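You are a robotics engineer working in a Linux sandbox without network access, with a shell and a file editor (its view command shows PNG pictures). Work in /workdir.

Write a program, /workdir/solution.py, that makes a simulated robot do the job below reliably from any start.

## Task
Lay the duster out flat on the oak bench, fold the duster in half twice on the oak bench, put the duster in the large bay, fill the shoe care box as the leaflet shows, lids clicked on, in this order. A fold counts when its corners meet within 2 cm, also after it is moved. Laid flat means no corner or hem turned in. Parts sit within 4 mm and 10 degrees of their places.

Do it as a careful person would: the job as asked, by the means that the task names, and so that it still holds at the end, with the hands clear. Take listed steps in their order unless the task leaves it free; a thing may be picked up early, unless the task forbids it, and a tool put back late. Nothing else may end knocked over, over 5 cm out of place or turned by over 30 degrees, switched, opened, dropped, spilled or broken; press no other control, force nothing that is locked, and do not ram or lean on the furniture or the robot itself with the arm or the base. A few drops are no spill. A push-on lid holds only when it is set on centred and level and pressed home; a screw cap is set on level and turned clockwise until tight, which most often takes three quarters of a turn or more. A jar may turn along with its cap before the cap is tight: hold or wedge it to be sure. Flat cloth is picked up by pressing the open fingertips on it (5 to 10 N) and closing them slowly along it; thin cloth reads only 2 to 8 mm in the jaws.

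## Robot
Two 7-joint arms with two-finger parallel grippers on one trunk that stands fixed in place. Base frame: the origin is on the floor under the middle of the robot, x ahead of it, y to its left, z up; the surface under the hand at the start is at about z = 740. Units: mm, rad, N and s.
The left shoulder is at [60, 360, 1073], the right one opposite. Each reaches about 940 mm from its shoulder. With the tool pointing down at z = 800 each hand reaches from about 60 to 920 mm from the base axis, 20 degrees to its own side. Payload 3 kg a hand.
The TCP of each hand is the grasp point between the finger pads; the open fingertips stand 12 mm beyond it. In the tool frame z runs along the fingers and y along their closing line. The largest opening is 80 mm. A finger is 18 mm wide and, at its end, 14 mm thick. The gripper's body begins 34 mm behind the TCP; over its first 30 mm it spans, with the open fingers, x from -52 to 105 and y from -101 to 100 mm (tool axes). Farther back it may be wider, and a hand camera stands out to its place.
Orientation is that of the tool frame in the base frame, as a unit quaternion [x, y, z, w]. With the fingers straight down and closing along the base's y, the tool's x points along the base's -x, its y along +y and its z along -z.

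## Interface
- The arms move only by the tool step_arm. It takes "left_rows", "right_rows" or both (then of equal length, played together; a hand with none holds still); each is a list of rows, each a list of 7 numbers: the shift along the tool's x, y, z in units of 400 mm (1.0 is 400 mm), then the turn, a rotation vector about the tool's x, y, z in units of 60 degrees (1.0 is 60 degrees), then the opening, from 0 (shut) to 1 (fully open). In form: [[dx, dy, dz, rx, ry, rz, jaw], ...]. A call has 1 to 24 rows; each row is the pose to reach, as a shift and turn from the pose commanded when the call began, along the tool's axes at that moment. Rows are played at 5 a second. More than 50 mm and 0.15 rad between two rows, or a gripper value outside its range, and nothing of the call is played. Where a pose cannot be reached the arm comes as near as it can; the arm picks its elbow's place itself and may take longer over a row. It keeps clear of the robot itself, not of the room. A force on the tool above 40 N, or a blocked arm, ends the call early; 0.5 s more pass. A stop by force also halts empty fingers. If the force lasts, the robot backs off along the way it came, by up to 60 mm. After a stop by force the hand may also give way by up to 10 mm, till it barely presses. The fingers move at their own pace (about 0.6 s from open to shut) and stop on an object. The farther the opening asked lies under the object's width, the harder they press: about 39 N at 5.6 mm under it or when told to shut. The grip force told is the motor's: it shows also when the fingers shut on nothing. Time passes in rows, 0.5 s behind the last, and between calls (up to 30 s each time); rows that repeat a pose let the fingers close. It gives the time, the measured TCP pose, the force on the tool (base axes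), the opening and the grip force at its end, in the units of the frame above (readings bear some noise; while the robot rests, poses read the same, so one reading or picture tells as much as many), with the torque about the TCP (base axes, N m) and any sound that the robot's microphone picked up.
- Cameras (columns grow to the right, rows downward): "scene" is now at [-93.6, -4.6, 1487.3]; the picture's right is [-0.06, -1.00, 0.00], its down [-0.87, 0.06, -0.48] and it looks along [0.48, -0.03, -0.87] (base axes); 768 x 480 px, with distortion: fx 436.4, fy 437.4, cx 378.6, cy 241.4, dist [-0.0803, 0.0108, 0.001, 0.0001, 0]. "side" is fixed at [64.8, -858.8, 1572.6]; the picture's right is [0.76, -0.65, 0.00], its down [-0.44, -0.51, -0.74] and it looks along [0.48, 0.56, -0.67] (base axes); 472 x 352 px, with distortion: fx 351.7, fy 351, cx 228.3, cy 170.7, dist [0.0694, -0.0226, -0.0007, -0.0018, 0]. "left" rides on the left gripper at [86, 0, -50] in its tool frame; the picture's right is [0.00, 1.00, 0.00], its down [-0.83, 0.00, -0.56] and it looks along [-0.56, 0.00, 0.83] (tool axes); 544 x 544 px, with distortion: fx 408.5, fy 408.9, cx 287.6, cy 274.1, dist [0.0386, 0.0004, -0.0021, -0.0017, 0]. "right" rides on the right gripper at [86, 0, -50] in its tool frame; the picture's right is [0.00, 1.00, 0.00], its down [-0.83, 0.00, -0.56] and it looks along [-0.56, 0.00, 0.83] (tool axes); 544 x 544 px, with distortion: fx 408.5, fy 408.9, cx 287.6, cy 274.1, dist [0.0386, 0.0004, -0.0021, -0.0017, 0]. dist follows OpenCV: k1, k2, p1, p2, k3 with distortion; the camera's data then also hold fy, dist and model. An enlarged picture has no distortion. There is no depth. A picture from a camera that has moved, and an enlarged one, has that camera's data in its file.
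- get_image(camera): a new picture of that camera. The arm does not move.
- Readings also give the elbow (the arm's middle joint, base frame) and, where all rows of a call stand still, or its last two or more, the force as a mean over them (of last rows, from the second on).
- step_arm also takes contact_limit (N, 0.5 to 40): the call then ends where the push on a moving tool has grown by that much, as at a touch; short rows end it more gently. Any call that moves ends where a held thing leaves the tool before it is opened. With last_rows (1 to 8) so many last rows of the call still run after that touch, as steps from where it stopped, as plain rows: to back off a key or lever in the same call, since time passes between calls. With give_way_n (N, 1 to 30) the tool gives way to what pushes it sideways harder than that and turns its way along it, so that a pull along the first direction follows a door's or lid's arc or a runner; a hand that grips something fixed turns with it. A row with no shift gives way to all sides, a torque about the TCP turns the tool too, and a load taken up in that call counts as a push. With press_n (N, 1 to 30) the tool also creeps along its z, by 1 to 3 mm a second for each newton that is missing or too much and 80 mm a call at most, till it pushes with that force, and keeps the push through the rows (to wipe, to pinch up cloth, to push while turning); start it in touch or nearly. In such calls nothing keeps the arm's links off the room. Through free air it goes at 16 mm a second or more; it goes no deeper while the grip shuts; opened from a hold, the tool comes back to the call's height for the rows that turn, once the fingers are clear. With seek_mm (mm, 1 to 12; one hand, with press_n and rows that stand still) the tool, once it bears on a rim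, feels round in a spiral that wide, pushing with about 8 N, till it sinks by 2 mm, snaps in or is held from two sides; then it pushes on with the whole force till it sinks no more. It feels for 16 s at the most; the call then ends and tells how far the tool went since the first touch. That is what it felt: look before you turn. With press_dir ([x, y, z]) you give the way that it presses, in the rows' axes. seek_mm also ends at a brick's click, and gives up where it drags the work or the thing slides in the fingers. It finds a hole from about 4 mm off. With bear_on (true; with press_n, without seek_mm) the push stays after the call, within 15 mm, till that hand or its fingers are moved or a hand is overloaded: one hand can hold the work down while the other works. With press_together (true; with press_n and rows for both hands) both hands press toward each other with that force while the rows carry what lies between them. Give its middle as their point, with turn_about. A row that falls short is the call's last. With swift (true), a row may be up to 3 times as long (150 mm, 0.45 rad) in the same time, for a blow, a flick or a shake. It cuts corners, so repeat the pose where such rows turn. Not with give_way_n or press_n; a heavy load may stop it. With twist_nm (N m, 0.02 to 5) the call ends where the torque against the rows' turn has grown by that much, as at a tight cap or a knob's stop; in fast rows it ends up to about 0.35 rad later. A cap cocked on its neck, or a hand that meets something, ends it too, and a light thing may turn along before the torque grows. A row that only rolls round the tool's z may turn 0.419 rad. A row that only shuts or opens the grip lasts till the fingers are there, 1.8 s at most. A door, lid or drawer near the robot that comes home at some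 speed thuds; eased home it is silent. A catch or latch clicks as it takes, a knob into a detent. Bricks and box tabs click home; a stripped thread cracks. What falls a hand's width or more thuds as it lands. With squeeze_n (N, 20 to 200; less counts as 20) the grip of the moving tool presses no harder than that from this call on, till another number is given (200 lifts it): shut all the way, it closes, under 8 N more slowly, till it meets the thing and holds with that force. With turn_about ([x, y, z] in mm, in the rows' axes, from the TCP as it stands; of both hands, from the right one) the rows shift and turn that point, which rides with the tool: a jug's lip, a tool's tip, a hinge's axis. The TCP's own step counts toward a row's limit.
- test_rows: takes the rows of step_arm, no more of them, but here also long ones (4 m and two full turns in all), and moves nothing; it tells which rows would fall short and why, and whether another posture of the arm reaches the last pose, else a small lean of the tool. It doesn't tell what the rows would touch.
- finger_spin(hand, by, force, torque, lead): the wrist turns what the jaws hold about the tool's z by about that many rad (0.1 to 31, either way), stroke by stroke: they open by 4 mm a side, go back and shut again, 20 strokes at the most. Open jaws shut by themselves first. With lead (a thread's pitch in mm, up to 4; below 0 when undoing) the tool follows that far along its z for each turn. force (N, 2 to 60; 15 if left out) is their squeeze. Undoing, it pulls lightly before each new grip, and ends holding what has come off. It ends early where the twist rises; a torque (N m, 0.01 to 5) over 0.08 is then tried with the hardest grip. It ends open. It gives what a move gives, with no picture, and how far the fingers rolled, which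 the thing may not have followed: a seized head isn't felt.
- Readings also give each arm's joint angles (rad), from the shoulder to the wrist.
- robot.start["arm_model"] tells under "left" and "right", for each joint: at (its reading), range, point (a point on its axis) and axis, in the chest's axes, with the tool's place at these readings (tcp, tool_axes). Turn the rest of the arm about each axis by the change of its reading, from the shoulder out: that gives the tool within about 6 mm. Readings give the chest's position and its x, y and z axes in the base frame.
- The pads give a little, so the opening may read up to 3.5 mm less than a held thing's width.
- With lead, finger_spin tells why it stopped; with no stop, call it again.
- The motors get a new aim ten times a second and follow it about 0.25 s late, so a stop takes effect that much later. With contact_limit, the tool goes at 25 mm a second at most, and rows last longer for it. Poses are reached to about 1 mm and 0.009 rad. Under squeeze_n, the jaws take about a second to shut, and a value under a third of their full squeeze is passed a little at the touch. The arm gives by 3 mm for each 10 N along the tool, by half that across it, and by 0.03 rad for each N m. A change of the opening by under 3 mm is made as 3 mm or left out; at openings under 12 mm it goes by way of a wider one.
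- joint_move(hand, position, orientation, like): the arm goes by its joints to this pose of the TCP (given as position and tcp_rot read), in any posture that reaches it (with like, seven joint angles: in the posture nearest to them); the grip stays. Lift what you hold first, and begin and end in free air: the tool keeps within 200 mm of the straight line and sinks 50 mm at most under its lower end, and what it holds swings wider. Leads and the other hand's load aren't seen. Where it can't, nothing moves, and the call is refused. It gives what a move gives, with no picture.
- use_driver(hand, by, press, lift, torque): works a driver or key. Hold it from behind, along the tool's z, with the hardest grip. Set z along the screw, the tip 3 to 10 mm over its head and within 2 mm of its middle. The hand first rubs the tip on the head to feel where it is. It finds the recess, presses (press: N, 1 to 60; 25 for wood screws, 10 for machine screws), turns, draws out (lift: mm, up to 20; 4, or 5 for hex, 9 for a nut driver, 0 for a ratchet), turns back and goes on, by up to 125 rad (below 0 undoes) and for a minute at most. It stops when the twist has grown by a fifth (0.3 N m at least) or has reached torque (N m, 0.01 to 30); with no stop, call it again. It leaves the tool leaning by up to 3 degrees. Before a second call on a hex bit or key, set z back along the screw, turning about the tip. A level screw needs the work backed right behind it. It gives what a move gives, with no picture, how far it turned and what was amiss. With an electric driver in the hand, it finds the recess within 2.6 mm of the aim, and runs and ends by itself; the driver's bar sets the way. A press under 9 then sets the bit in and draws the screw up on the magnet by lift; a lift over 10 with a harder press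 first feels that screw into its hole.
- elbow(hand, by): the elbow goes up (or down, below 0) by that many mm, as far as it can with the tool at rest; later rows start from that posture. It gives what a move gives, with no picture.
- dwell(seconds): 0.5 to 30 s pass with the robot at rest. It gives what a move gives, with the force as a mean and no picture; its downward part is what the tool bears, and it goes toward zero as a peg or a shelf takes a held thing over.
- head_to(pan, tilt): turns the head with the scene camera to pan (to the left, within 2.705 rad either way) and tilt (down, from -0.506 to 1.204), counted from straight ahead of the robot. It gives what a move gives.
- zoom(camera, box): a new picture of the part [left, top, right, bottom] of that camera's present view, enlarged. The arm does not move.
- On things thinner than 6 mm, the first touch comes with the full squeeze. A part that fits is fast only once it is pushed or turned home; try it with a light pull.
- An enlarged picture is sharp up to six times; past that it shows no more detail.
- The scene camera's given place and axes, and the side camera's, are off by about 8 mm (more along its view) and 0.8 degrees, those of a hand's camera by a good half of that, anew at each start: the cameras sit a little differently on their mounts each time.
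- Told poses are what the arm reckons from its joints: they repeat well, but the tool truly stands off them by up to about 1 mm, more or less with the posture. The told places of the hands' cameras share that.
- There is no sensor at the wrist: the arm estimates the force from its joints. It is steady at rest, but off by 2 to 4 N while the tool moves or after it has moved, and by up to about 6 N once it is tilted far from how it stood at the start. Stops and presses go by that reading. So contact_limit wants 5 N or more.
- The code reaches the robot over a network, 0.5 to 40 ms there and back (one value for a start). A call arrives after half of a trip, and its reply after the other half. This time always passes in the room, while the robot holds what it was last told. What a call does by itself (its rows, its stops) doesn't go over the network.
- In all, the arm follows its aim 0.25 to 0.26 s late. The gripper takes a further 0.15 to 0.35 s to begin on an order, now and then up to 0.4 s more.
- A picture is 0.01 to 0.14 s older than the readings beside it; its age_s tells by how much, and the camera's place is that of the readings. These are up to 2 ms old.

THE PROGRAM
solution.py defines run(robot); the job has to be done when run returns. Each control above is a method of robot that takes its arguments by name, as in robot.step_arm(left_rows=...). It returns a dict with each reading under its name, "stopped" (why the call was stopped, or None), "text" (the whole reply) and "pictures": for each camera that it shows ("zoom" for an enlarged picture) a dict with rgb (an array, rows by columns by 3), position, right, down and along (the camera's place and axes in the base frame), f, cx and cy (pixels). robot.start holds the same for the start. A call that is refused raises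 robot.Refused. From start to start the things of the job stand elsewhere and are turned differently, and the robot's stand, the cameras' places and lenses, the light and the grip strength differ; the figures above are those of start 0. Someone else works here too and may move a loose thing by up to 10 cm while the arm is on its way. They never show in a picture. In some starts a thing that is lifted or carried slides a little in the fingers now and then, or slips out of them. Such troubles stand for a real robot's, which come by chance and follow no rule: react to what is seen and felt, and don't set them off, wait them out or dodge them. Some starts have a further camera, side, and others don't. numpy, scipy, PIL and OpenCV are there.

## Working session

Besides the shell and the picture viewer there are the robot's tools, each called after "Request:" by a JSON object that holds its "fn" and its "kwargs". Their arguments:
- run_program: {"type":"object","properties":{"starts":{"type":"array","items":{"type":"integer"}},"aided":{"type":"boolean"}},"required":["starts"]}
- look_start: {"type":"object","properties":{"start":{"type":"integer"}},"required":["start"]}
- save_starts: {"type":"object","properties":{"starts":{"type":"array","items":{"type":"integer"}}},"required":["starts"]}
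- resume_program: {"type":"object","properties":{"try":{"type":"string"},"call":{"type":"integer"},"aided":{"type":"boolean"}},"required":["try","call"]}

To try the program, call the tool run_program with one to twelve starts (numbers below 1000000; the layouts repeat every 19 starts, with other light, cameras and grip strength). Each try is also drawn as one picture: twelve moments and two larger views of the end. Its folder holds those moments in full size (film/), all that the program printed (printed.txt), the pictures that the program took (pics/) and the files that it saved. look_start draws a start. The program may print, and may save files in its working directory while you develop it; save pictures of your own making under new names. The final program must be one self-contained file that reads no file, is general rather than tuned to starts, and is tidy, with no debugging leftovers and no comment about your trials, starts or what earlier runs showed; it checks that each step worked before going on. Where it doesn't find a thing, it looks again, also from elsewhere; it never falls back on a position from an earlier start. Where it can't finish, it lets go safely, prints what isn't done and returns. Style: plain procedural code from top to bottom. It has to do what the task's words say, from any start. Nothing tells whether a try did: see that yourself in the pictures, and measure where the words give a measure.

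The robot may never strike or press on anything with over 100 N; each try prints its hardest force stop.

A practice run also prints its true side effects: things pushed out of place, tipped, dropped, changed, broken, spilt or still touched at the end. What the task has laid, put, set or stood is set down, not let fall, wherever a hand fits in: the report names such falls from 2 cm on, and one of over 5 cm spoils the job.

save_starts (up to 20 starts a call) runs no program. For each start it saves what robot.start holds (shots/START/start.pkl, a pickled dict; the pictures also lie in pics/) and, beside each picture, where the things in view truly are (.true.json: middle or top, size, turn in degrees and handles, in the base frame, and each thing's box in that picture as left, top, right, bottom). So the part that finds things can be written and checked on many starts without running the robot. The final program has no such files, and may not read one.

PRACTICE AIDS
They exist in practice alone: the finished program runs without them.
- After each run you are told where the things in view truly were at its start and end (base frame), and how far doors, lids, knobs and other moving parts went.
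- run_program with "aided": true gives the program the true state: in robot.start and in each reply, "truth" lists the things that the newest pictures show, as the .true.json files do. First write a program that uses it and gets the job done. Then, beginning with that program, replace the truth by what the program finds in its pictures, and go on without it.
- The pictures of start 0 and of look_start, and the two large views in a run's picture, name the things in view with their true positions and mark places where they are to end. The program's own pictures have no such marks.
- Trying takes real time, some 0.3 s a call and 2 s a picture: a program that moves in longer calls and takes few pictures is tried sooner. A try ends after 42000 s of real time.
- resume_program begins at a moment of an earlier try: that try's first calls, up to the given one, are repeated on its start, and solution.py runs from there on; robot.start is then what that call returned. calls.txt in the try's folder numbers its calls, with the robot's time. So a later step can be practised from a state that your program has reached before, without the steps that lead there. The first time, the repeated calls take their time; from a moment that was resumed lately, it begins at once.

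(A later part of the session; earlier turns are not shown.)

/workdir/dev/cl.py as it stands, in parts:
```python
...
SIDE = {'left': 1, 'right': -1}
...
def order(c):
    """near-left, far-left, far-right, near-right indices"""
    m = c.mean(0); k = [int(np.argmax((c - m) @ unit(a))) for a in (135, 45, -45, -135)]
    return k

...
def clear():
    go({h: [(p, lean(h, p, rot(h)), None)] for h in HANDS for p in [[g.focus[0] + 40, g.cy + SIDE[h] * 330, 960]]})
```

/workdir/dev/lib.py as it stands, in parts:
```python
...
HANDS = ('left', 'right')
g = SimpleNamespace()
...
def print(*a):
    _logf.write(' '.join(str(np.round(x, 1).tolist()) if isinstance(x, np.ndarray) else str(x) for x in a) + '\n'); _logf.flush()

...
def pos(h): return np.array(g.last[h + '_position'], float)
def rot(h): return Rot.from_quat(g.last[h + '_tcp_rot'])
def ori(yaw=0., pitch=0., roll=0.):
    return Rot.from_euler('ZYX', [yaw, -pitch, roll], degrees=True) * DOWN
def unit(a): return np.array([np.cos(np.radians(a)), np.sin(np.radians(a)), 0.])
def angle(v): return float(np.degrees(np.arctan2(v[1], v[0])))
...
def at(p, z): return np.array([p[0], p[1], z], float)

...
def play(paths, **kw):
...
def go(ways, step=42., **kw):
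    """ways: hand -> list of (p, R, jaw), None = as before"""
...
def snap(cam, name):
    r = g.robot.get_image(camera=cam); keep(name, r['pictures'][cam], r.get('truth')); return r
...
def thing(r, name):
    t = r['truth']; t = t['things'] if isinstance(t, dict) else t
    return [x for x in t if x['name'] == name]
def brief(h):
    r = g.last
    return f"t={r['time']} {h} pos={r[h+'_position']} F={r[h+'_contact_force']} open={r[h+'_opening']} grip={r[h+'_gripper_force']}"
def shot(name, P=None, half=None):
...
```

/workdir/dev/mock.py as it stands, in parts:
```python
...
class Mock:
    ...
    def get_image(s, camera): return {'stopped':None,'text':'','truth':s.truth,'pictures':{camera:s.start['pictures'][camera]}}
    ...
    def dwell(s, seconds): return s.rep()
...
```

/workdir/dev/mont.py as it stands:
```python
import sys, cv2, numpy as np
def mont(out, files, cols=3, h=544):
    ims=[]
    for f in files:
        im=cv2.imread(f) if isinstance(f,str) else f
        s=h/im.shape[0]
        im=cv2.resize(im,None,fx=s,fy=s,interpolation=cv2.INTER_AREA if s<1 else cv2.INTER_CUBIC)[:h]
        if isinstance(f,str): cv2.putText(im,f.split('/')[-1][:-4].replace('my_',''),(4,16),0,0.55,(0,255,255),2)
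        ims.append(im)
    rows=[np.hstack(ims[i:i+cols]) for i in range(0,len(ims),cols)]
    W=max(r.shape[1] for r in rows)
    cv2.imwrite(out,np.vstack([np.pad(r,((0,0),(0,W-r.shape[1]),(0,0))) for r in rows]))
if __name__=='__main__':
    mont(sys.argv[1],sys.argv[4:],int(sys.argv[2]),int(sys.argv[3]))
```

View /workdir/tmp/a.png

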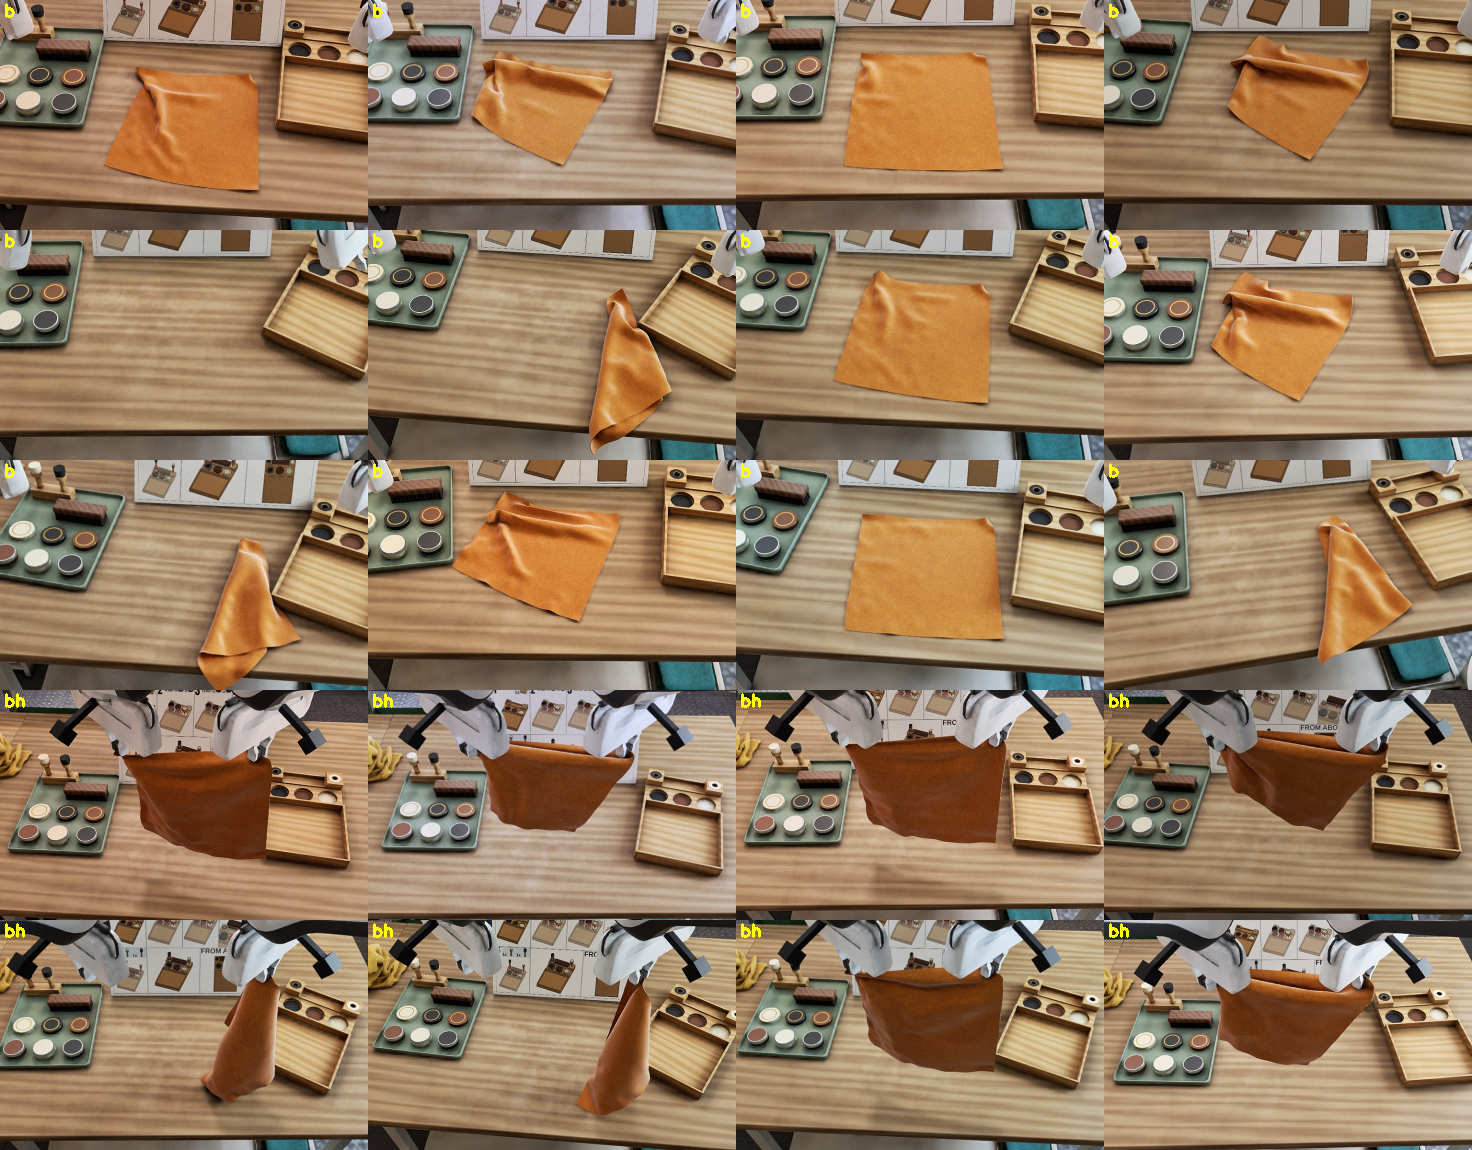

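```bash
cd /workdir; for k in 2 4 6 9 10 13 15 18; do echo "== $k"; grep -E "^pinch|^[b-i] t|ERR" runs/009_start$k/log.txt | sed 's/grip=.*//; s/real [0-9]* //' | head -$([ $k = 10 -o $k = 13 -o $k = 18 ] && echo 30 || echo 5); done
```

```text
== 2
pinch t=11.0 left pos=[593.2, -19.2, 755.2] F=[-2.7, 1.3, 7.1] open=1.8 
pinch t=19.5 right pos=[564.3, -27.6, 754.0] F=[0.1, -0.5, 6.6] open=2.1 
b t 35.7 [[692, 158, 746], [425, 190, 741], [383, -103, 748], [673, -98, 741]] 0.89 764.0
pinch t=41.7 left pos=[428.1, 176.1, 753.6] F=[-0.3, -1.0, 6.9] open=0.0 
pinch t=41.7 right pos=[386.2, -89.2, 754.2] F=[0.7, 0.2, 6.2] open=1.8 
== 4
pinch t=10.2 left pos=[551.3, -75.5, 755.7] F=[-0.7, -0.8, 5.3] open=1.5 
pinch t=18.6 right pos=[450.2, -76.6, 753.5] F=[-0.9, 1.1, 6.6] open=2.4 
b t 35.2 [[634, 123, 749], [353, 142, 741], [342, -152, 745], [631, -142, 741]] 0.96 759.0
pinch t=40.7 left pos=[357.1, 127.5, 753.8] F=[-0.9, -1.2, 7.1] open=0.0 
pinch t=40.7 right pos=[346.2, -137.8, 753.7] F=[-0.4, 0.0, 6.5] open=1.9 
== 6
pinch t=9.3 left pos=[497.3, -72.0, 756.2] F=[-0.2, 0.4, 6.6] open=0.0 
pinch t=18.8 right pos=[395.5, -74.6, 753.6] F=[-0.7, 0.2, 6.6] open=2.4 
b t 31.9 [[171, -259, 9], [314, -92, 37], [375, -171, 1], [138, -241, 2]] 0.25 54.0
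pinch t=39.3 left pos=[238.3, -75.4, 885.5] F=[2.0, -1.0, 0.7] open=0.0 
pinch t=39.3 right pos=[264.3, -268.6, 901.5] F=[0.4, -0.8, -2.7] open=0.0 
== 9
pinch t=9.6 right pos=[450.9, -22.9, 755.1] F=[-1.7, 0.1, 7.5] open=1.8 
pinch t=19.0 left pos=[599.1, -106.7, 753.6] F=[1.2, 1.7, 6.8] open=0.0 
b t 36.6 [[425, -90, 747], [254, -44, 717], [376, -130, 754], [622, -93, 766]] 0.37 774.0
pinch t=43.1 left pos=[302.4, 28.2, 878.8] F=[-4.6, 27.0, 1.6] open=0.0 
pinch t=43.1 right pos=[298.6, -75.3, 876.6] F=[5.4, -26.5, 0.0] open=0.0 
== 10
pinch t=10.1 left pos=[543.4, -18.8, 756.4] F=[-2.0, -0.2, 7.2] open=2.0 
pinch t=19.8 right pos=[510.7, -30.2, 753.6] F=[-2.0, 0.2, 6.7] open=2.4 
b t 35.4 [[658, 150, 746], [372, 195, 741], [334, -100, 746], [625, -100, 741]] 0.95 767.0
pinch t=41.9 left pos=[649.8, 140.3, 753.7] F=[-1.9, -3.5, 7.5] open=1.6 
pinch t=41.9 right pos=[616.9, -90.1, 753.3] F=[-2.0, 0.7, 6.4] open=2.4 
c t 57.3 [[613, 177, 747], [321, 145, 741], [346, -147, 746], [629, -97, 741]] 0.99 754.0
pinch t=66.3 left pos=[614.7, -92.2, 754.1] F=[-0.6, -0.4, 7.3] open=2.4 
pinch t=66.3 right pos=[359.2, -136.9, 753.6] F=[-0.6, 0.2, 10.5] open=2.0 
d t 66.3 [[615, 161, 745], [322, 131, 741], [353, -138, 755], [638, -103, 741]] 0.91 755.0
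e t 70.2 [[614, 175, 744], [324, 124, 741], [332, 112, 762], [620, 129, 744]] 0.47 762.0
f t 75.8 [[616, 175, 745], [326, 126, 741], [341, 102, 760], [620, 112, 745]] 0.47 763.0
ERR1 8 36 20 [4.0, -63.0, 0.0] [15.0, -24.0, 19.0]
pinch t=82.6 left pos=[619.0, 128.8, 754.8] F=[-3.2, -1.3, 9.5] open=2.4 
pinch t=82.6 right pos=[626.9, 10.1, 752.4] F=[-2.3, -0.4, 6.1] open=0.0 
g t 82.6 [[636, 186, 749], [347, 133, 741], [363, 111, 760], [626, 100, 753]] 0.46 760.0
h t 86.6 [[525, 230, 741], [346, 133, 741], [359, 109, 752], [381, 80, 759]] 0.33 778.0
i t 91.9 [[528, 230, 741], [346, 133, 741], [359, 108, 752], [364, 81, 751]] 0.34 780.0
ERR2 0 50 20 [[182.0, 97.0, 0.0], [0.0, 0.0, 0.0], [13.0, -25.0, 11.0], [18.0, -52.0, 10.0]]
== 13
pinch t=7.8 right pos=[451.6, -124.6, 754.3] F=[-2.9, -0.3, 5.9] open=1.9 
pinch t=17.4 left pos=[554.5, -108.6, 755.2] F=[-1.4, -0.6, 6.0] open=2.5 
b t 34.0 [[716, 69, 741], [514, 65, 741], [362, -45, 745], [623, -175, 756]] 0.75 780.0
pinch t=40.7 left pos=[706.7, 60.5, 753.5] F=[-1.6, -1.1, 7.0] open=2.2 
pinch t=40.7 right pos=[614.6, -165.3, 753.5] F=[-3.6, -0.1, 6.5] open=1.9 
c t 56.5 [[616, 121, 741], [328, 113, 741], [347, -180, 745], [641, -151, 748]] 1.0 754.0
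pinch t=64.0 left pos=[360.8, -179.8, 753.8] F=[-0.9, 1.2, 6.7] open=0.0 
pinch t=64.0 right pos=[627.7, -151.5, 753.6] F=[-1.5, -0.7, 6.3] open=1.9 
d t 64.0 [[615, 119, 741], [325, 96, 741], [348, -192, 741], [636, -151, 752]] 0.99 753.0
e t 68.0 [[613, 136, 741], [326, 87, 741], [466, -116, 743], [611, 105, 757]] 0.61 773.0
f t 73.1 [[613, 138, 741], [326, 87, 741], [466, -116, 743], [608, 118, 750]] 0.61 771.0
ERR1 0 40 14 [-5.0, -20.0, 9.0] [140.0, -203.0, 2.0]
pinch t=84.0 left pos=[608.7, 112.7, 754.4] F=[-1.1, -0.2, 8.0] open=0.0 
pinch t=84.0 right pos=[617.5, -4.2, 754.6] F=[-3.6, -1.7, 6.9] open=1.9 
g t 84.0 [[624, 142, 741], [346, 89, 741], [473, -106, 744], [611, 119, 741]] 0.56 773.0
h t 87.9 [[599, -76, 741], [383, 101, 741], [447, -125, 741], [532, -130, 742]] 0.46 787.0
i t 92.4 [[599, -76, 741], [384, 101, 741], [447, -123, 741], [533, -130, 742]] 0.46 788.0
ERR2 4 44 20 [[215.0, -177.0, 0.0], [0.0, 0.0, 0.0], [63.0, -224.0, 0.0], [149.0, -231.0, 1.0]]
== 15
pinch t=9.7 left pos=[651.6, -75.4, 756.4] F=[0.1, 1.0, 5.7] open=0.0 
pinch t=17.9 right pos=[542.6, -77.0, 754.1] F=[0.6, 1.0, 7.6] open=2.3 
b t 34.8 [[584, -55, 745], [362, -25, 713], [468, -175, 745], [723, -90, 741]] 0.42 771.0
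pinch t=42.6 left pos=[702.0, 18.3, 880.6] F=[1.4, 0.7, 0.5] open=0.0 
pinch t=42.6 right pos=[699.4, -141.7, 885.2] F=[0.3, -1.5, 0.3] open=0.0 
== 18
pinch t=10.2 left pos=[548.1, -22.9, 755.9] F=[-1.3, -0.8, 7.1] open=1.4 
pinch t=18.5 right pos=[471.3, -25.5, 754.0] F=[-0.5, 0.9, 6.4] open=2.3 
b t 34.7 [[632, 178, 752], [344, 169, 741], [343, -123, 745], [634, -103, 741]] 0.98 753.0
pinch t=40.7 left pos=[623.6, 167.1, 753.7] F=[-1.7, -5.1, 8.2] open=2.0 
pinch t=40.7 right pos=[625.9, -91.4, 753.9] F=[-1.7, 2.9, 6.8] open=2.3 
c t 57.4 [[630, 185, 747], [345, 185, 741], [333, -107, 745], [623, -95, 741]] 1.0 754.0
pinch t=66.0 left pos=[609.3, -88.4, 753.6] F=[-2.9, -0.5, 8.4] open=1.6 
pinch t=66.0 right pos=[346.6, -98.5, 754.0] F=[-0.7, -1.9, 11.0] open=2.0 
d t 66.0 [[631, 169, 748], [343, 169, 741], [339, -98, 751], [628, -100, 741]] 0.93 753.0
e t 70.5 [[626, 189, 741], [344, 160, 741], [349, 147, 757], [630, 136, 744]] 0.46 759.0
f t 77.0 [[635, 182, 744], [346, 160, 741], [356, 144, 759], [630, 126, 744]] 0.46 759.0
ERR1 8 36 20 [-5.0, -56.0, 0.0] [10.0, -16.0, 18.0]
pinch t=84.4 left pos=[629.3, 139.7, 755.5] F=[0.5, -1.0, 3.9] open=2.0 
pinch t=84.4 right pos=[623.6, 21.1, 752.5] F=[-0.9, -0.3, 0.8] open=19.1 
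g t 84.4 [[649, 177, 748], [358, 163, 741], [368, 147, 759], [626, 107, 757]] 0.46 761.0
h t 88.4 [[600, 214, 744], [357, 163, 741], [362, 147, 755], [396, 120, 771]] 0.33 773.0
i t 94.3 [[608, 211, 745], [357, 163, 741], [364, 144, 757], [379, 105, 765]] 0.34 770.0
ERR2 4 44 20 [[251.0, 48.0, 4.0], [0.0, 0.0, 0.0], [7.0, -19.0, 16.0], [22.0, -58.0, 24.0]]
```

```bash
cd /workdir; python3 dev/mont.py tmp/a.png 5 200 $(for k in 10 13 18; do for n in c d1 e e1 f g1 h i; do echo runs/009_start$k/my_$n.png; done; done)
```

```text
(no output)
```

View /workdir/tmp/a.png

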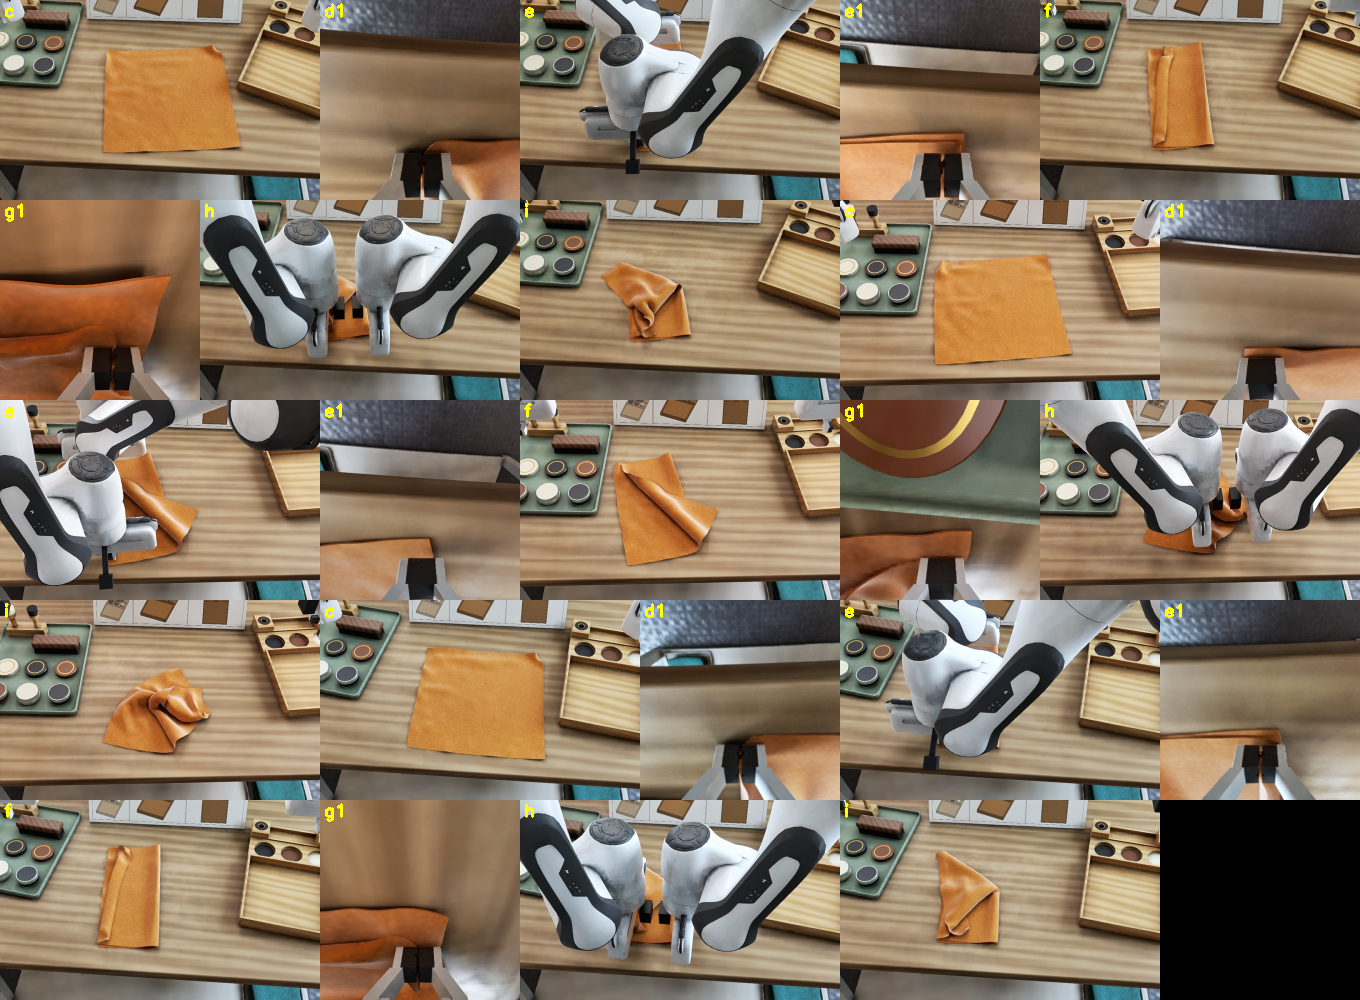

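```bash
cd /workdir
grep -n "" runs/009_start13/calls.txt | sed -n 28,36p | cut -c1-150
cat > dev/q.py <<'EOF'
def pop():
    import fcntl
    if 'MOCK' in os.environ: return json.load(open('/workdir/dev/queue.json'))[int(os.environ['MOCK']) % len(json.load(open('/workdir/dev/queue.json')))]
    with open('/workdir/dev/queue.json', 'r+') as f:
        fcntl.flock(f, fcntl.LOCK_EX); q = json.load(f); f.seek(0); json.dump(q[1:], f); f.truncate()
    return q[0]
def resume(robot):
    g.robot, g.t0 = robot, time.time()
    g.last = robot.dwell(seconds=0.5)
    g.jaw = {h: 0.0 if g.last[h + '_gripper_force'] > 10 else min(1.0, g.last[h + '_opening'] / 80) for h in HANDS}
    r = robot.get_image(camera='scene'); g.scene = r['pictures']['scene']
    c = np.array(thing(r, 'duster')[0]['own_corners']); g.focus = at(c.mean(0), 750); g.cy = g.focus[1]
    return c
def run(robot):
    try: main(robot)
    except Exception:
        import traceback; print(traceback.format_exc())
        if 'MOCK' in os.environ: raise
EOF
cat > dev/e8.py <<'EOF'
def main(robot):
    v = dict(psi=90, a=4, b=22, w=30, roll=0, dyaw=0, t0=0, t1=0, z1=760, wipe=0, wo=24, zw=758, peak=105, inward=0, press=7); v.update(pop()); print(v); v = SimpleNamespace(**v)
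    c = resume(robot); k = order(c)
    N = {'left': c[k[0]], 'right': c[k[3]]}
    s = at(N['left'] - N['right'], 0); s /= np.linalg.norm(s); a = angle(s) - 90; u = unit(a)
    G = {h: N[h] + v.a * u - SIDE[h] * v.b * s for h in HANDS}
    # psi: angle of the closing line from the hem's normal (0 across the hem, 45 along the bisector, 90 along the hem, 135 across the bisector)
    R0 = {h: Rot.from_rotvec(-s * np.radians(v.t0)) * ori(a - SIDE[h] * (v.psi - 90) - (180 * SIDE[h] if v.psi < 20 else 0), 0, v.roll * SIDE[h]) for h in HANDS}
    go({h: [(at(G[h], 880), R0[h], v.w / 80)] for h in HANDS})
    go({h: [(at(G[h], 756), R0[h], v.w / 80)] for h in HANDS})
    play({h: [(pos(h), rot(h), v.w / 80)] * 3 + [(pos(h) - SIDE[h] * s * v.inward, rot(h), 0)] for h in HANDS}, press_n=v.press, squeeze_n=60)
    for h in HANDS: print('pinch', brief(h))
    r = snap('left', 'a'); c = np.array(thing(r, 'duster')[0]['own_corners'])
    F = lambda p: np.array([p @ u, p @ s, p[2]])
    print('held', [F(c[i] - pos(h)).round().tolist() for h, i in (('left', k[0]), ('right', k[3]))])
    paths = {h: [] for h in HANDS}
    for h in HANDS:
        P = pos(h)
        for t in np.linspace(0, 1, 17)[1:]:
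            p = P + 270 * u * t; p[2] = 755 + (v.z1 - 755) * t + v.peak * max(0, np.sin(np.pi * t)) ** 0.9
            paths[h].append((p, Rot.from_rotvec(s * np.radians((v.t0 + v.t1) * t)) * Rot.from_euler('z', SIDE[h] * v.dyaw * t, degrees=True) * R0[h], 0))
    play(paths)
    E = {h: pos(h) for h in HANDS}
    r = snap('left', 'b'); c = np.array(thing(r, 'duster')[0]['own_corners'])
    print('end', [g.last[h + '_opening'] for h in HANDS], [F(c[i] - pos(h)).round().tolist() for h, i in (('left', k[0]), ('right', k[3]))])
    w = v.wo / 80
    play({h: [(pos(h), rot(h), w)] * 3 + [(at(pos(h) + u * v.wipe * j / 4, v.zw), rot(h), w) for j in (1, 2, 3, 4) if v.wipe] + [(pos(h) + u * v.wipe + [0, 0, dz], rot(h), w) for dz in (20, 60, 100)] for h in HANDS})
    clear(); c = shot('c', half=70)
    print('RES', [F(c[i] - at(E[h], 740)).round().tolist() for h, i in (('left', k[0]), ('right', k[3]))], 'width', round(np.linalg.norm(c[k[0]] - c[k[3]])))
EOF
cat > dev/queue.json <<'EOF'
[{"psi":90,"a":2,"b":22,"w":30,"inward":12,"wo":30},
 {"psi":90,"a":6,"b":20,"w":26,"inward":10,"t1":25,"z1":763,"wo":26},
 {"psi":0,"a":8,"b":14,"w":30,"wipe":35,"wo":12},
 {"psi":45,"a":8,"b":8,"w":40,"dyaw":90,"wipe":35,"wo":12},
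 {"psi":135,"a":10,"b":10,"w":36,"dyaw":0,"wo":24}]
EOF
cat dev/lib.py dev/cl.py dev/q.py dev/e8.py > solution.py; python3 dev/mock.py 0 1 2 3 4
```

```text
28:28 54.6 s step_arm
29:29 56.5 s step_arm
30:30 56.5 s zoom
31:31 60.4 s step_arm
32:32 62.1 s step_arm
33:33 64.0 s step_arm
34:34 64.0 s zoom
35:35 64.1 s get_image
36:36 68.0 s step_arm
0 ok 12.8
1 ok 12.4
2 ok 15.4
3 ok 13.6
4 ok 12.8
```

Request:
{"fn": "resume_program", "kwargs": {"try": "009_start13", "call": 29, "aided": true}}

```text
start 13: the program ran to its end; ended at 71 s after 11 calls; force stops 1, the hardest at 40 N; side effects: none; picture: runs/010_start13/film.png
truly, at the start (base frame, mm): duster middle [489.0, -38.0, 758.0], its own corners [[554.0, -127.0, 757.0], [499.0, -74.0, 741.0], [414.0, -21.0, 741.0], [452.0, -136.0, 746.0]], 27% lying open; oak bench top [695.0, -62.0, 740.0], turned -90.0 degrees; large bay top [545.0, -414.0, 748.0], turned -86.0 degrees; shoe care box middle [607.0, -409.0, 758.0], turned -86.0 degrees; polish tin middle [508.0, 211.0, 755.0], turned -93.0 degrees; polish tin middle [515.0, 360.0, 755.0], turned -93.0 degrees; polish tin middle [511.0, 285.0, 755.0], turned -93.0 degrees; polish dauber middle [727.0, 296.0, 790.0], turned -93.0 degrees; polish dauber middle [730.0, 356.0, 790.0], turned -93.0 degrees; shining brush middle [667.0, 238.0, 763.0], turned -93.0 degrees; polish lid middle [596.0, 282.0, 750.0], turned -93.0 degrees; polish lid middle [593.0, 207.0, 750.0], turned -93.0 degrees; polish lid middle [600.0, 357.0, 750.0], turned -93.0 degrees; polish tray middle [611.0, 281.0, 756.0], turned -93.0 degrees; shoe care leaflet middle [825.0, -62.0, 873.0], turned -90.0 degrees
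truly, at the end (base frame, mm): duster middle [483.0, -20.0, 741.0], its own corners [[617.0, 134.0, 741.0], [329.0, 110.0, 741.0], [347.0, -177.0, 743.0], [640.0, -152.0, 745.0]], 100% lying open; oak bench top [695.0, -62.0, 740.0], turned -90.0 degrees; large bay top [545.0, -414.0, 748.0], turned -86.0 degrees; shoe care box middle [607.0, -409.0, 758.0], turned -86.0 degrees; polish tin middle [508.0, 211.0, 755.0], turned -93.0 degrees; polish tin middle [515.0, 360.0, 755.0], turned -93.0 degrees; polish tin middle [511.0, 285.0, 755.0], turned -93.0 degrees; polish dauber middle [727.0, 296.0, 790.0], turned -93.0 degrees; polish dauber middle [730.0, 356.0, 790.0], turned -93.0 degrees; shining brush middle [667.0, 238.0, 763.0], turned -93.0 degrees; polish lid middle [596.0, 282.0, 750.0], turned -93.0 degrees; polish lid middle [593.0, 207.0, 750.0], turned -93.0 degrees; polish lid middle [600.0, 357.0, 750.0], turned -93.0 degrees; polish tray middle [611.0, 281.0, 756.0], turned -93.0 degrees; yellow t-shirt middle [792.0, 549.0, 772.0], its own corners (two of the hem, then the upper outer ends) [[871.0, 553.0, 741.0], [799.0, 545.0, 741.0], [743.0, 647.0, 741.0], [847.0, 472.0, 741.0]], the middle of its top edge [708.0, 571.0, 745.0], 20% lying open; shoe care leaflet middle [844.0, -65.0, 873.0], turned -94.0 degrees
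```

```bash
cd /workdir; cat runs/010_start13/log.txt; python3 dev/mont.py tmp/a.png 3 400 runs/010_start13/my_{a,b,c}.png
```

```text
{'psi': 90, 'a': 2, 'b': 22, 'w': 30, 'roll': 0, 'dyaw': 0, 't0': 0, 't1': 0, 'z1': 760, 'wipe': 0, 'wo': 30, 'zw': 758, 'peak': 105, 'inward': 12, 'press': 7}
pinch t=63.1 left pos=[332.8, 78.0, 754.0] F=[-0.6, -0.8, 3.9] open=0.0 grip=0.5
pinch t=63.1 right pos=[347.3, -144.8, 753.9] F=[-3.4, -1.3, 7.4] open=0.0 grip=11.4
held [[-1.0, 20.0, -13.0], [-4.0, -20.0, -13.0]]
end [0.0, 0.0] [[-272.0, 32.0, -17.0], [-272.0, -33.0, -14.0]]
c t 71.3 real 60 [[617, 134, 741], [329, 110, 741], [347, -177, 743], [640, -152, 745]] 1.0 748.0
RES [[-272.0, 32.0, 1.0], [-272.0, -33.0, 3.0]] width 288
```

View /workdir/tmp/a.png

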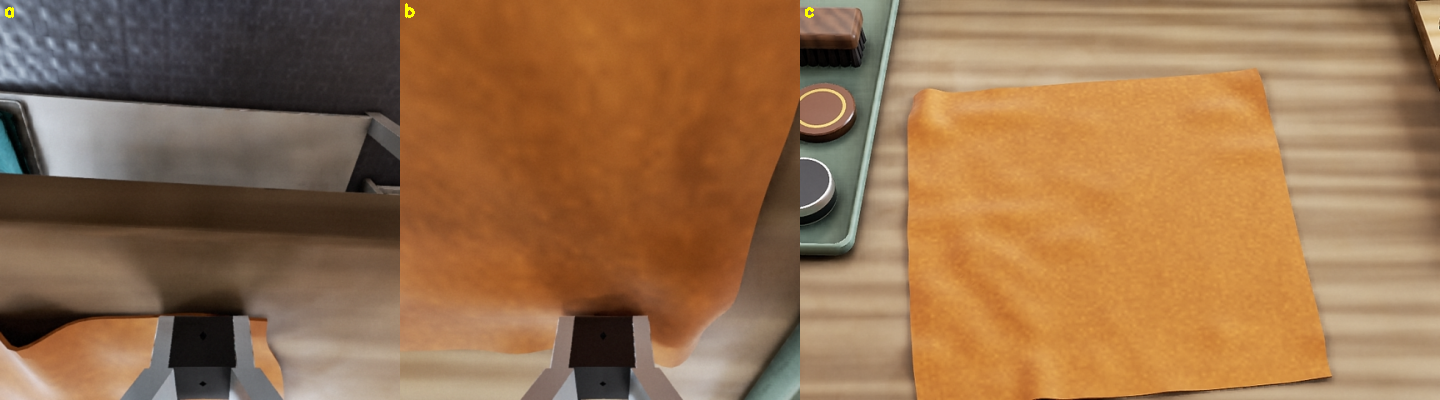

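```bash
cd /workdir; cat > dev/queue.json <<'EOF'
[{"psi":90,"a":4,"b":28,"w":44,"wo":40},
 {"psi":0,"a":10,"b":14,"w":40,"wipe":45,"wo":12},
 {"psi":45,"a":8,"b":8,"w":40,"dyaw":90,"wipe":35,"wo":12},
 {"psi":135,"a":12,"b":12,"w":44,"dyaw":0,"wo":24,"t1":20,"z1":763}]
EOF
```

```text
(no output)
```

Request:
{"fn": "resume_program", "kwargs": {"try": "009_start13", "call": 29, "aided": true}}

```text
start 13: the program ran to its end; ended at 77 s after 11 calls; force stops 0; side effects: none; picture: runs/011_start13/film.png
truly, at the start (base frame, mm): duster middle [489.0, -38.0, 758.0], its own corners [[554.0, -127.0, 757.0], [499.0, -74.0, 741.0], [414.0, -21.0, 741.0], [452.0, -136.0, 746.0]], 27% lying open; oak bench top [695.0, -62.0, 740.0], turned -90.0 degrees; large bay top [545.0, -414.0, 748.0], turned -86.0 degrees; shoe care box middle [607.0, -409.0, 758.0], turned -86.0 degrees; polish tin middle [508.0, 211.0, 755.0], turned -93.0 degrees; polish tin middle [515.0, 360.0, 755.0], turned -93.0 degrees; polish tin middle [511.0, 285.0, 755.0], turned -93.0 degrees; polish dauber middle [727.0, 296.0, 790.0], turned -93.0 degrees; polish dauber middle [730.0, 356.0, 790.0], turned -93.0 degrees; shining brush middle [667.0, 238.0, 763.0], turned -93.0 degrees; polish lid middle [596.0, 282.0, 750.0], turned -93.0 degrees; polish lid middle [593.0, 207.0, 750.0], turned -93.0 degrees; polish lid middle [600.0, 357.0, 750.0], turned -93.0 degrees; polish tray middle [611.0, 281.0, 756.0], turned -93.0 degrees; shoe care leaflet middle [825.0, -62.0, 873.0], turned -90.0 degrees
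truly, at the end (base frame, mm): duster middle [576.0, -16.0, 743.0], its own corners [[627.0, 135.0, 741.0], [585.0, 94.0, 744.0], [601.0, -150.0, 749.0], [644.0, -156.0, 741.0]], 46% lying open; oak bench top [695.0, -62.0, 740.0], turned -90.0 degrees; large bay top [545.0, -414.0, 748.0], turned -86.0 degrees; shoe care box middle [607.0, -409.0, 758.0], turned -86.0 degrees; polish tin middle [508.0, 211.0, 755.0], turned -93.0 degrees; polish tin middle [515.0, 360.0, 755.0], turned -93.0 degrees; polish tin middle [511.0, 285.0, 755.0], turned -93.0 degrees; polish dauber middle [727.0, 296.0, 790.0], turned -93.0 degrees; polish dauber middle [730.0, 356.0, 790.0], turned -93.0 degrees; shining brush middle [667.0, 238.0, 763.0], turned -93.0 degrees; polish lid middle [596.0, 282.0, 750.0], turned -93.0 degrees; polish lid middle [593.0, 207.0, 750.0], turned -93.0 degrees; polish lid middle [600.0, 357.0, 750.0], turned -93.0 degrees; polish tray middle [611.0, 281.0, 756.0], turned -93.0 degrees; yellow t-shirt middle [792.0, 549.0, 772.0], its own corners (two of the hem, then the upper outer ends) [[871.0, 553.0, 741.0], [799.0, 545.0, 741.0], [743.0, 647.0, 741.0], [847.0, 472.0, 741.0]], the middle of its top edge [708.0, 571.0, 745.0], 20% lying open; shoe care leaflet middle [844.0, -65.0, 873.0], turned -94.0 degrees
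```

Request:
{"fn": "resume_program", "kwargs": {"try": "009_start13", "call": 29, "aided": true}}

```text
start 13: the program ran to its end; ended at 77 s after 11 calls; force stops 0; side effects: sc cloth is still touched; picture: runs/012_start13/film.png
truly, at the start (base frame, mm): duster middle [489.0, -38.0, 758.0], its own corners [[554.0, -127.0, 757.0], [499.0, -74.0, 741.0], [414.0, -21.0, 741.0], [452.0, -136.0, 746.0]], 27% lying open; oak bench top [695.0, -62.0, 740.0], turned -90.0 degrees; large bay top [545.0, -414.0, 748.0], turned -86.0 degrees; shoe care box middle [607.0, -409.0, 758.0], turned -86.0 degrees; polish tin middle [508.0, 211.0, 755.0], turned -93.0 degrees; polish tin middle [515.0, 360.0, 755.0], turned -93.0 degrees; polish tin middle [511.0, 285.0, 755.0], turned -93.0 degrees; polish dauber middle [727.0, 296.0, 790.0], turned -93.0 degrees; polish dauber middle [730.0, 356.0, 790.0], turned -93.0 degrees; shining brush middle [667.0, 238.0, 763.0], turned -93.0 degrees; polish lid middle [596.0, 282.0, 750.0], turned -93.0 degrees; polish lid middle [593.0, 207.0, 750.0], turned -93.0 degrees; polish lid middle [600.0, 357.0, 750.0], turned -93.0 degrees; polish tray middle [611.0, 281.0, 756.0], turned -93.0 degrees; shoe care leaflet middle [825.0, -62.0, 873.0], turned -90.0 degrees
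truly, at the end (base frame, mm): duster middle [543.0, 204.0, 793.0], its own corners [[646.0, 236.0, 746.0], [517.0, 316.0, 949.0], [647.0, 178.0, 786.0], [474.0, 24.0, 748.0]], 37% lying open; oak bench top [695.0, -62.0, 740.0], turned -90.0 degrees; large bay top [545.0, -414.0, 748.0], turned -86.0 degrees; shoe care box middle [607.0, -409.0, 758.0], turned -86.0 degrees; polish tin middle [508.0, 211.0, 755.0], turned -93.0 degrees; polish tin middle [515.0, 360.0, 755.0], turned -93.0 degrees; polish tin middle [511.0, 285.0, 755.0], turned -93.0 degrees; polish dauber middle [727.0, 296.0, 790.0], turned -93.0 degrees; polish dauber middle [730.0, 356.0, 790.0], turned -93.0 degrees; shining brush middle [667.0, 238.0, 763.0], turned -93.0 degrees; polish lid middle [593.0, 207.0, 750.0], turned -93.0 degrees; polish lid middle [600.0, 357.0, 750.0], turned -93.0 degrees; polish tray middle [611.0, 281.0, 756.0], turned -93.0 degrees; yellow t-shirt middle [792.0, 549.0, 772.0], its own corners (two of the hem, then the upper outer ends) [[871.0, 553.0, 741.0], [799.0, 545.0, 741.0], [743.0, 647.0, 741.0], [847.0, 472.0, 741.0]], the middle of its top edge [708.0, 571.0, 745.0], 20% lying open; shoe care leaflet middle [844.0, -65.0, 873.0], turned -94.0 degrees
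```

Request:
{"fn": "resume_program", "kwargs": {"try": "009_start13", "call": 29, "aided": true}}

```text
start 13: the program ran to its end; ended at 68 s after 9 calls; force stops 0; side effects: sc cloth is still touched; picture: runs/013_start13/film.png
truly, at the start (base frame, mm): duster middle [489.0, -38.0, 758.0], its own corners [[554.0, -127.0, 757.0], [499.0, -74.0, 741.0], [414.0, -21.0, 741.0], [452.0, -136.0, 746.0]], 27% lying open; oak bench top [695.0, -62.0, 740.0], turned -90.0 degrees; large bay top [545.0, -414.0, 748.0], turned -86.0 degrees; shoe care box middle [607.0, -409.0, 758.0], turned -86.0 degrees; polish tin middle [508.0, 211.0, 755.0], turned -93.0 degrees; polish tin middle [515.0, 360.0, 755.0], turned -93.0 degrees; polish tin middle [511.0, 285.0, 755.0], turned -93.0 degrees; polish dauber middle [727.0, 296.0, 790.0], turned -93.0 degrees; polish dauber middle [730.0, 356.0, 790.0], turned -93.0 degrees; shining brush middle [667.0, 238.0, 763.0], turned -93.0 degrees; polish lid middle [596.0, 282.0, 750.0], turned -93.0 degrees; polish lid middle [593.0, 207.0, 750.0], turned -93.0 degrees; polish lid middle [600.0, 357.0, 750.0], turned -93.0 degrees; polish tray middle [611.0, 281.0, 756.0], turned -93.0 degrees; shoe care leaflet middle [825.0, -62.0, 873.0], turned -90.0 degrees
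truly, at the end (base frame, mm): duster middle [554.0, -8.0, 753.0], its own corners [[612.0, 132.0, 741.0], [569.0, 116.0, 793.0], [592.0, -152.0, 792.0], [624.0, -150.0, 742.0]], 46% lying open; oak bench top [695.0, -62.0, 740.0], turned -90.0 degrees; large bay top [545.0, -414.0, 748.0], turned -86.0 degrees; shoe care box middle [607.0, -409.0, 758.0], turned -86.0 degrees; polish tin middle [508.0, 211.0, 755.0], turned -93.0 degrees; polish tin middle [511.0, 285.0, 755.0], turned -93.0 degrees; polish dauber middle [727.0, 296.0, 790.0], turned -93.0 degrees; polish dauber middle [730.0, 356.0, 790.0], turned -93.0 degrees; shining brush middle [667.0, 238.0, 763.0], turned -93.0 degrees; polish lid middle [596.0, 282.0, 750.0], turned -93.0 degrees; polish lid middle [593.0, 207.0, 750.0], turned -93.0 degrees; polish lid middle [600.0, 357.0, 750.0], turned -93.0 degrees; polish tray middle [611.0, 281.0, 756.0], turned -93.0 degrees; shoe care leaflet middle [844.0, -65.0, 873.0], turned -94.0 degrees
```

Request:
{"fn": "resume_program", "kwargs": {"try": "009_start13", "call": 29, "aided": true}}

```text
start 13: the program ran to its end; ended at 75 s after 11 calls; force stops 0; side effects: none; picture: runs/014_start13/film.png
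truly, at the start (base frame, mm): duster middle [489.0, -38.0, 758.0], its own corners [[554.0, -127.0, 757.0], [499.0, -74.0, 741.0], [414.0, -21.0, 741.0], [452.0, -136.0, 746.0]], 27% lying open; oak bench top [695.0, -62.0, 740.0], turned -90.0 degrees; large bay top [545.0, -414.0, 748.0], turned -86.0 degrees; shoe care box middle [607.0, -409.0, 758.0], turned -86.0 degrees; polish tin middle [508.0, 211.0, 755.0], turned -93.0 degrees; polish tin middle [515.0, 360.0, 755.0], turned -93.0 degrees; polish tin middle [511.0, 285.0, 755.0], turned -93.0 degrees; polish dauber middle [727.0, 296.0, 790.0], turned -93.0 degrees; polish dauber middle [730.0, 356.0, 790.0], turned -93.0 degrees; shining brush middle [667.0, 238.0, 763.0], turned -93.0 degrees; polish lid middle [596.0, 282.0, 750.0], turned -93.0 degrees; polish lid middle [593.0, 207.0, 750.0], turned -93.0 degrees; polish lid middle [600.0, 357.0, 750.0], turned -93.0 degrees; polish tray middle [611.0, 281.0, 756.0], turned -93.0 degrees; shoe care leaflet middle [825.0, -62.0, 873.0], turned -90.0 degrees
truly, at the end (base frame, mm): duster middle [548.0, -30.0, 744.0], its own corners [[605.0, 134.0, 741.0], [402.0, -21.0, 741.0], [633.0, -150.0, 771.0], [628.0, -154.0, 741.0]], 54% lying open; oak bench top [695.0, -62.0, 740.0], turned -90.0 degrees; large bay top [545.0, -414.0, 748.0], turned -86.0 degrees; shoe care box middle [607.0, -409.0, 758.0], turned -86.0 degrees; polish tin middle [508.0, 211.0, 755.0], turned -93.0 degrees; polish tin middle [515.0, 360.0, 755.0], turned -93.0 degrees; polish tin middle [511.0, 285.0, 755.0], turned -93.0 degrees; polish dauber middle [727.0, 296.0, 790.0], turned -93.0 degrees; polish dauber middle [730.0, 356.0, 790.0], turned -93.0 degrees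; shining brush middle [665.0, 238.0, 763.0], turned -90.0 degrees; polish lid middle [596.0, 282.0, 750.0], turned -93.0 degrees; polish lid middle [593.0, 207.0, 750.0], turned -93.0 degrees; polish lid middle [600.0, 357.0, 750.0], turned -93.0 degrees; polish tray middle [611.0, 281.0, 756.0], turned -93.0 degrees; yellow t-shirt middle [792.0, 549.0, 772.0], its own corners (two of the hem, then the upper outer ends) [[871.0, 553.0, 741.0], [799.0, 545.0, 741.0], [743.0, 647.0, 741.0], [847.0, 472.0, 741.0]], the middle of its top edge [708.0, 571.0, 745.0], 20% lying open; shoe care leaflet middle [844.0, -65.0, 873.0], turned -94.0 degrees
```

```bash
cd /workdir; for n in 011 012 013 014; do cat runs/${n}_start13/log.txt; done; python3 dev/mont.py tmp/a.png 6 230 runs/01{1,2,3,4}_start13/my_{a,b,c}.png
```

```text
{'psi': 90, 'a': 4, 'b': 28, 'w': 44, 'roll': 0, 'dyaw': 0, 't0': 0, 't1': 0, 'z1': 760, 'wipe': 0, 'wo': 40, 'zw': 758, 'peak': 105, 'inward': 0, 'press': 7}
pinch t=67.5 left pos=[335.6, 79.8, 753.9] F=[1.7, -13.8, 4.4] open=6.2 grip=7.6
pinch t=67.5 right pos=[349.4, -147.1, 754.1] F=[-2.2, 14.4, 7.4] open=9.0 grip=9.0
held [[-4.0, 10.0, -14.0], [-4.0, -16.0, -13.0]]
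end [6.2, 8.7] [[-17.0, 5.0, -14.0], [-18.0, -3.0, -14.0]]
c t 76.7 real 132 [[627, 135, 741], [585, 94, 744], [601, -150, 749], [644, -156, 741]] 0.46 763.0
RES [[-18.0, -2.0, 4.0], [-18.0, -19.0, 9.0]] width 245
{'psi': 0, 'a': 10, 'b': 14, 'w': 40, 'roll': 0, 'dyaw': 0, 't0': 0, 't1': 0, 'z1': 760, 'wipe': 45, 'wo': 12, 'zw': 758, 'peak': 105, 'inward': 0, 'press': 7}
pinch t=62.9 left pos=[339.4, 99.3, 753.8] F=[-0.3, -0.7, 6.5] open=2.2 grip=42.6
pinch t=62.9 right pos=[356.8, -165.4, 753.8] F=[-1.2, -0.5, 6.5] open=2.2 grip=43.0
held [[-1.0, 14.0, -13.0], [1.0, -9.0, -1.0]]
end [2.2, 2.2] [[0.0, 14.0, -13.0], [0.0, -9.0, -1.0]]
c t 76.8 real 188 [[646, 236, 746], [517, 316, 949], [647, 179, 786], [474, 24, 748]] 0.37 955.0
RES [[-79.0, 205.0, 209.0], [44.0, 324.0, 46.0]] width 249
{'psi': 45, 'a': 8, 'b': 8, 'w': 40, 'roll': 0, 'dyaw': 90, 't0': 0, 't1': 0, 'z1': 760, 'wipe': 35, 'wo': 12, 'zw': 758, 'peak': 105, 'inward': 0, 'press': 7}
pinch t=64.4 left pos=[336.3, 102.9, 754.1] F=[0.7, -3.8, 6.5] open=2.2 grip=42.6
pinch t=64.4 right pos=[354.7, -169.5, 753.7] F=[-2.6, 3.4, 6.3] open=1.6 grip=43.0
held [[-0.0, -1.0, -13.0], [-3.0, 3.0, -10.0]]
  NOTE 67.8 ['left hand out of reach, approached as far as the arm can: row 14 (row 14: the arm would meet the other arm; short by 6.0 mm and 0.017 rad)']
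end [2.2, 1.6] [[1.0, -2.0, -13.0], [2.0, 2.0, -10.0]]
Traceback (most recent call last):
  File "solution.py", line 180, in run
    try: main(robot)
         ~~~~^^^^^^^
  File "solution.py", line 210, in main
    play({h: [(pos(h), rot(h), w)] * 3 + [(at(pos(h) + u * v.wipe * j / 4, v.zw), rot(h), w) for j in (1, 2, 3, 4) if v.wipe] + [(pos(h) + u * v.wipe + [0, 0, dz], rot(h), w) for dz in (20, 60, 100)] for h in HANDS})
    ~~~~^^^^^^^^^^^^^^^^^^^^^^^^^^^^^^^^^^^^^^^^^^^^^^^^^^^^^^^^^^^^^^^^^^^^^^^^^^^^^^^^^^^^^^^^^^^^^^^^^^^^^^^^^^^^^^^^^^^^^^^^^^^^^^^^^^^^^^^^^^^^^^^^^^^^^^^^^^^^^^^^^^^^^^^^^^^^^^^^^^^^^^^^^^^^^^^^^^^^^^^^^^^^^^^^
  File "solution.py", line 33, in play
    r = g.last = g.robot.step_arm(**{h + '_rows': [row(h, *w) for w in p[i:i + 24]] for h, p in paths.items()}, **kw)
                 ~~~~~~~~~~~~~~~~^^^^^^^^^^^^^^^^^^^^^^^^^^^^^^^^^^^^^^^^^^^^^^^^^^^^^^^^^^^^^^^^^^^^^^^^^^^^^^^^^^^^
Refused: row 8 steps farther than a row can; nothing moved

{'psi': 135, 'a': 12, 'b': 12, 'w': 44, 'roll': 0, 'dyaw': 0, 't0': 0, 't1': 20, 'z1': 763, 'wipe': 0, 'wo': 24, 'zw': 758, 'peak': 105, 'inward': 0, 'press': 7}
pinch t=67.1 left pos=[342.0, 100.7, 753.9] F=[0.2, -1.7, 6.1] open=0.0 grip=22.2
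pinch t=67.1 right pos=[358.3, -167.0, 753.6] F=[-2.5, -0.1, 7.0] open=2.5 grip=43.0
held [[-17.0, 8.0, -13.0], [-3.0, -3.0, 1.0]]
end [0.0, 2.5] [[-221.0, -125.0, -27.0], [-3.0, -3.0, 2.0]]
c t 75.4 real 190 [[605, 134, 741], [402, -21, 741], [633, -150, 771], [628, -154, 741]] 0.54 771.0
RES [[-221.0, -125.0, 1.0], [5.0, -0.0, 31.0]] width 266[ WARN:0@0.059] global loadsave.cpp:275 findDecoder imread_('runs/013_start13/my_c.png'): can't open/read file: check file path/integrity
Traceback (most recent call last):
  File "/workdir/dev/mont.py", line 14, in <module>
    mont(sys.argv[1],sys.argv[4:],int(sys.argv[2]),int(sys.argv[3]))
    ~~~~^^^^^^^^^^^^^^^^^^^^^^^^^^^^^^^^^^^^^^^^^^^^^^^^^^^^^^^^^^^^
  File "/workdir/dev/mont.py", line 6, in mont
    s=h/im.shape[0]
        ^^^^^^^^
AttributeError: 'NoneType' object has no attribute 'shape'
```

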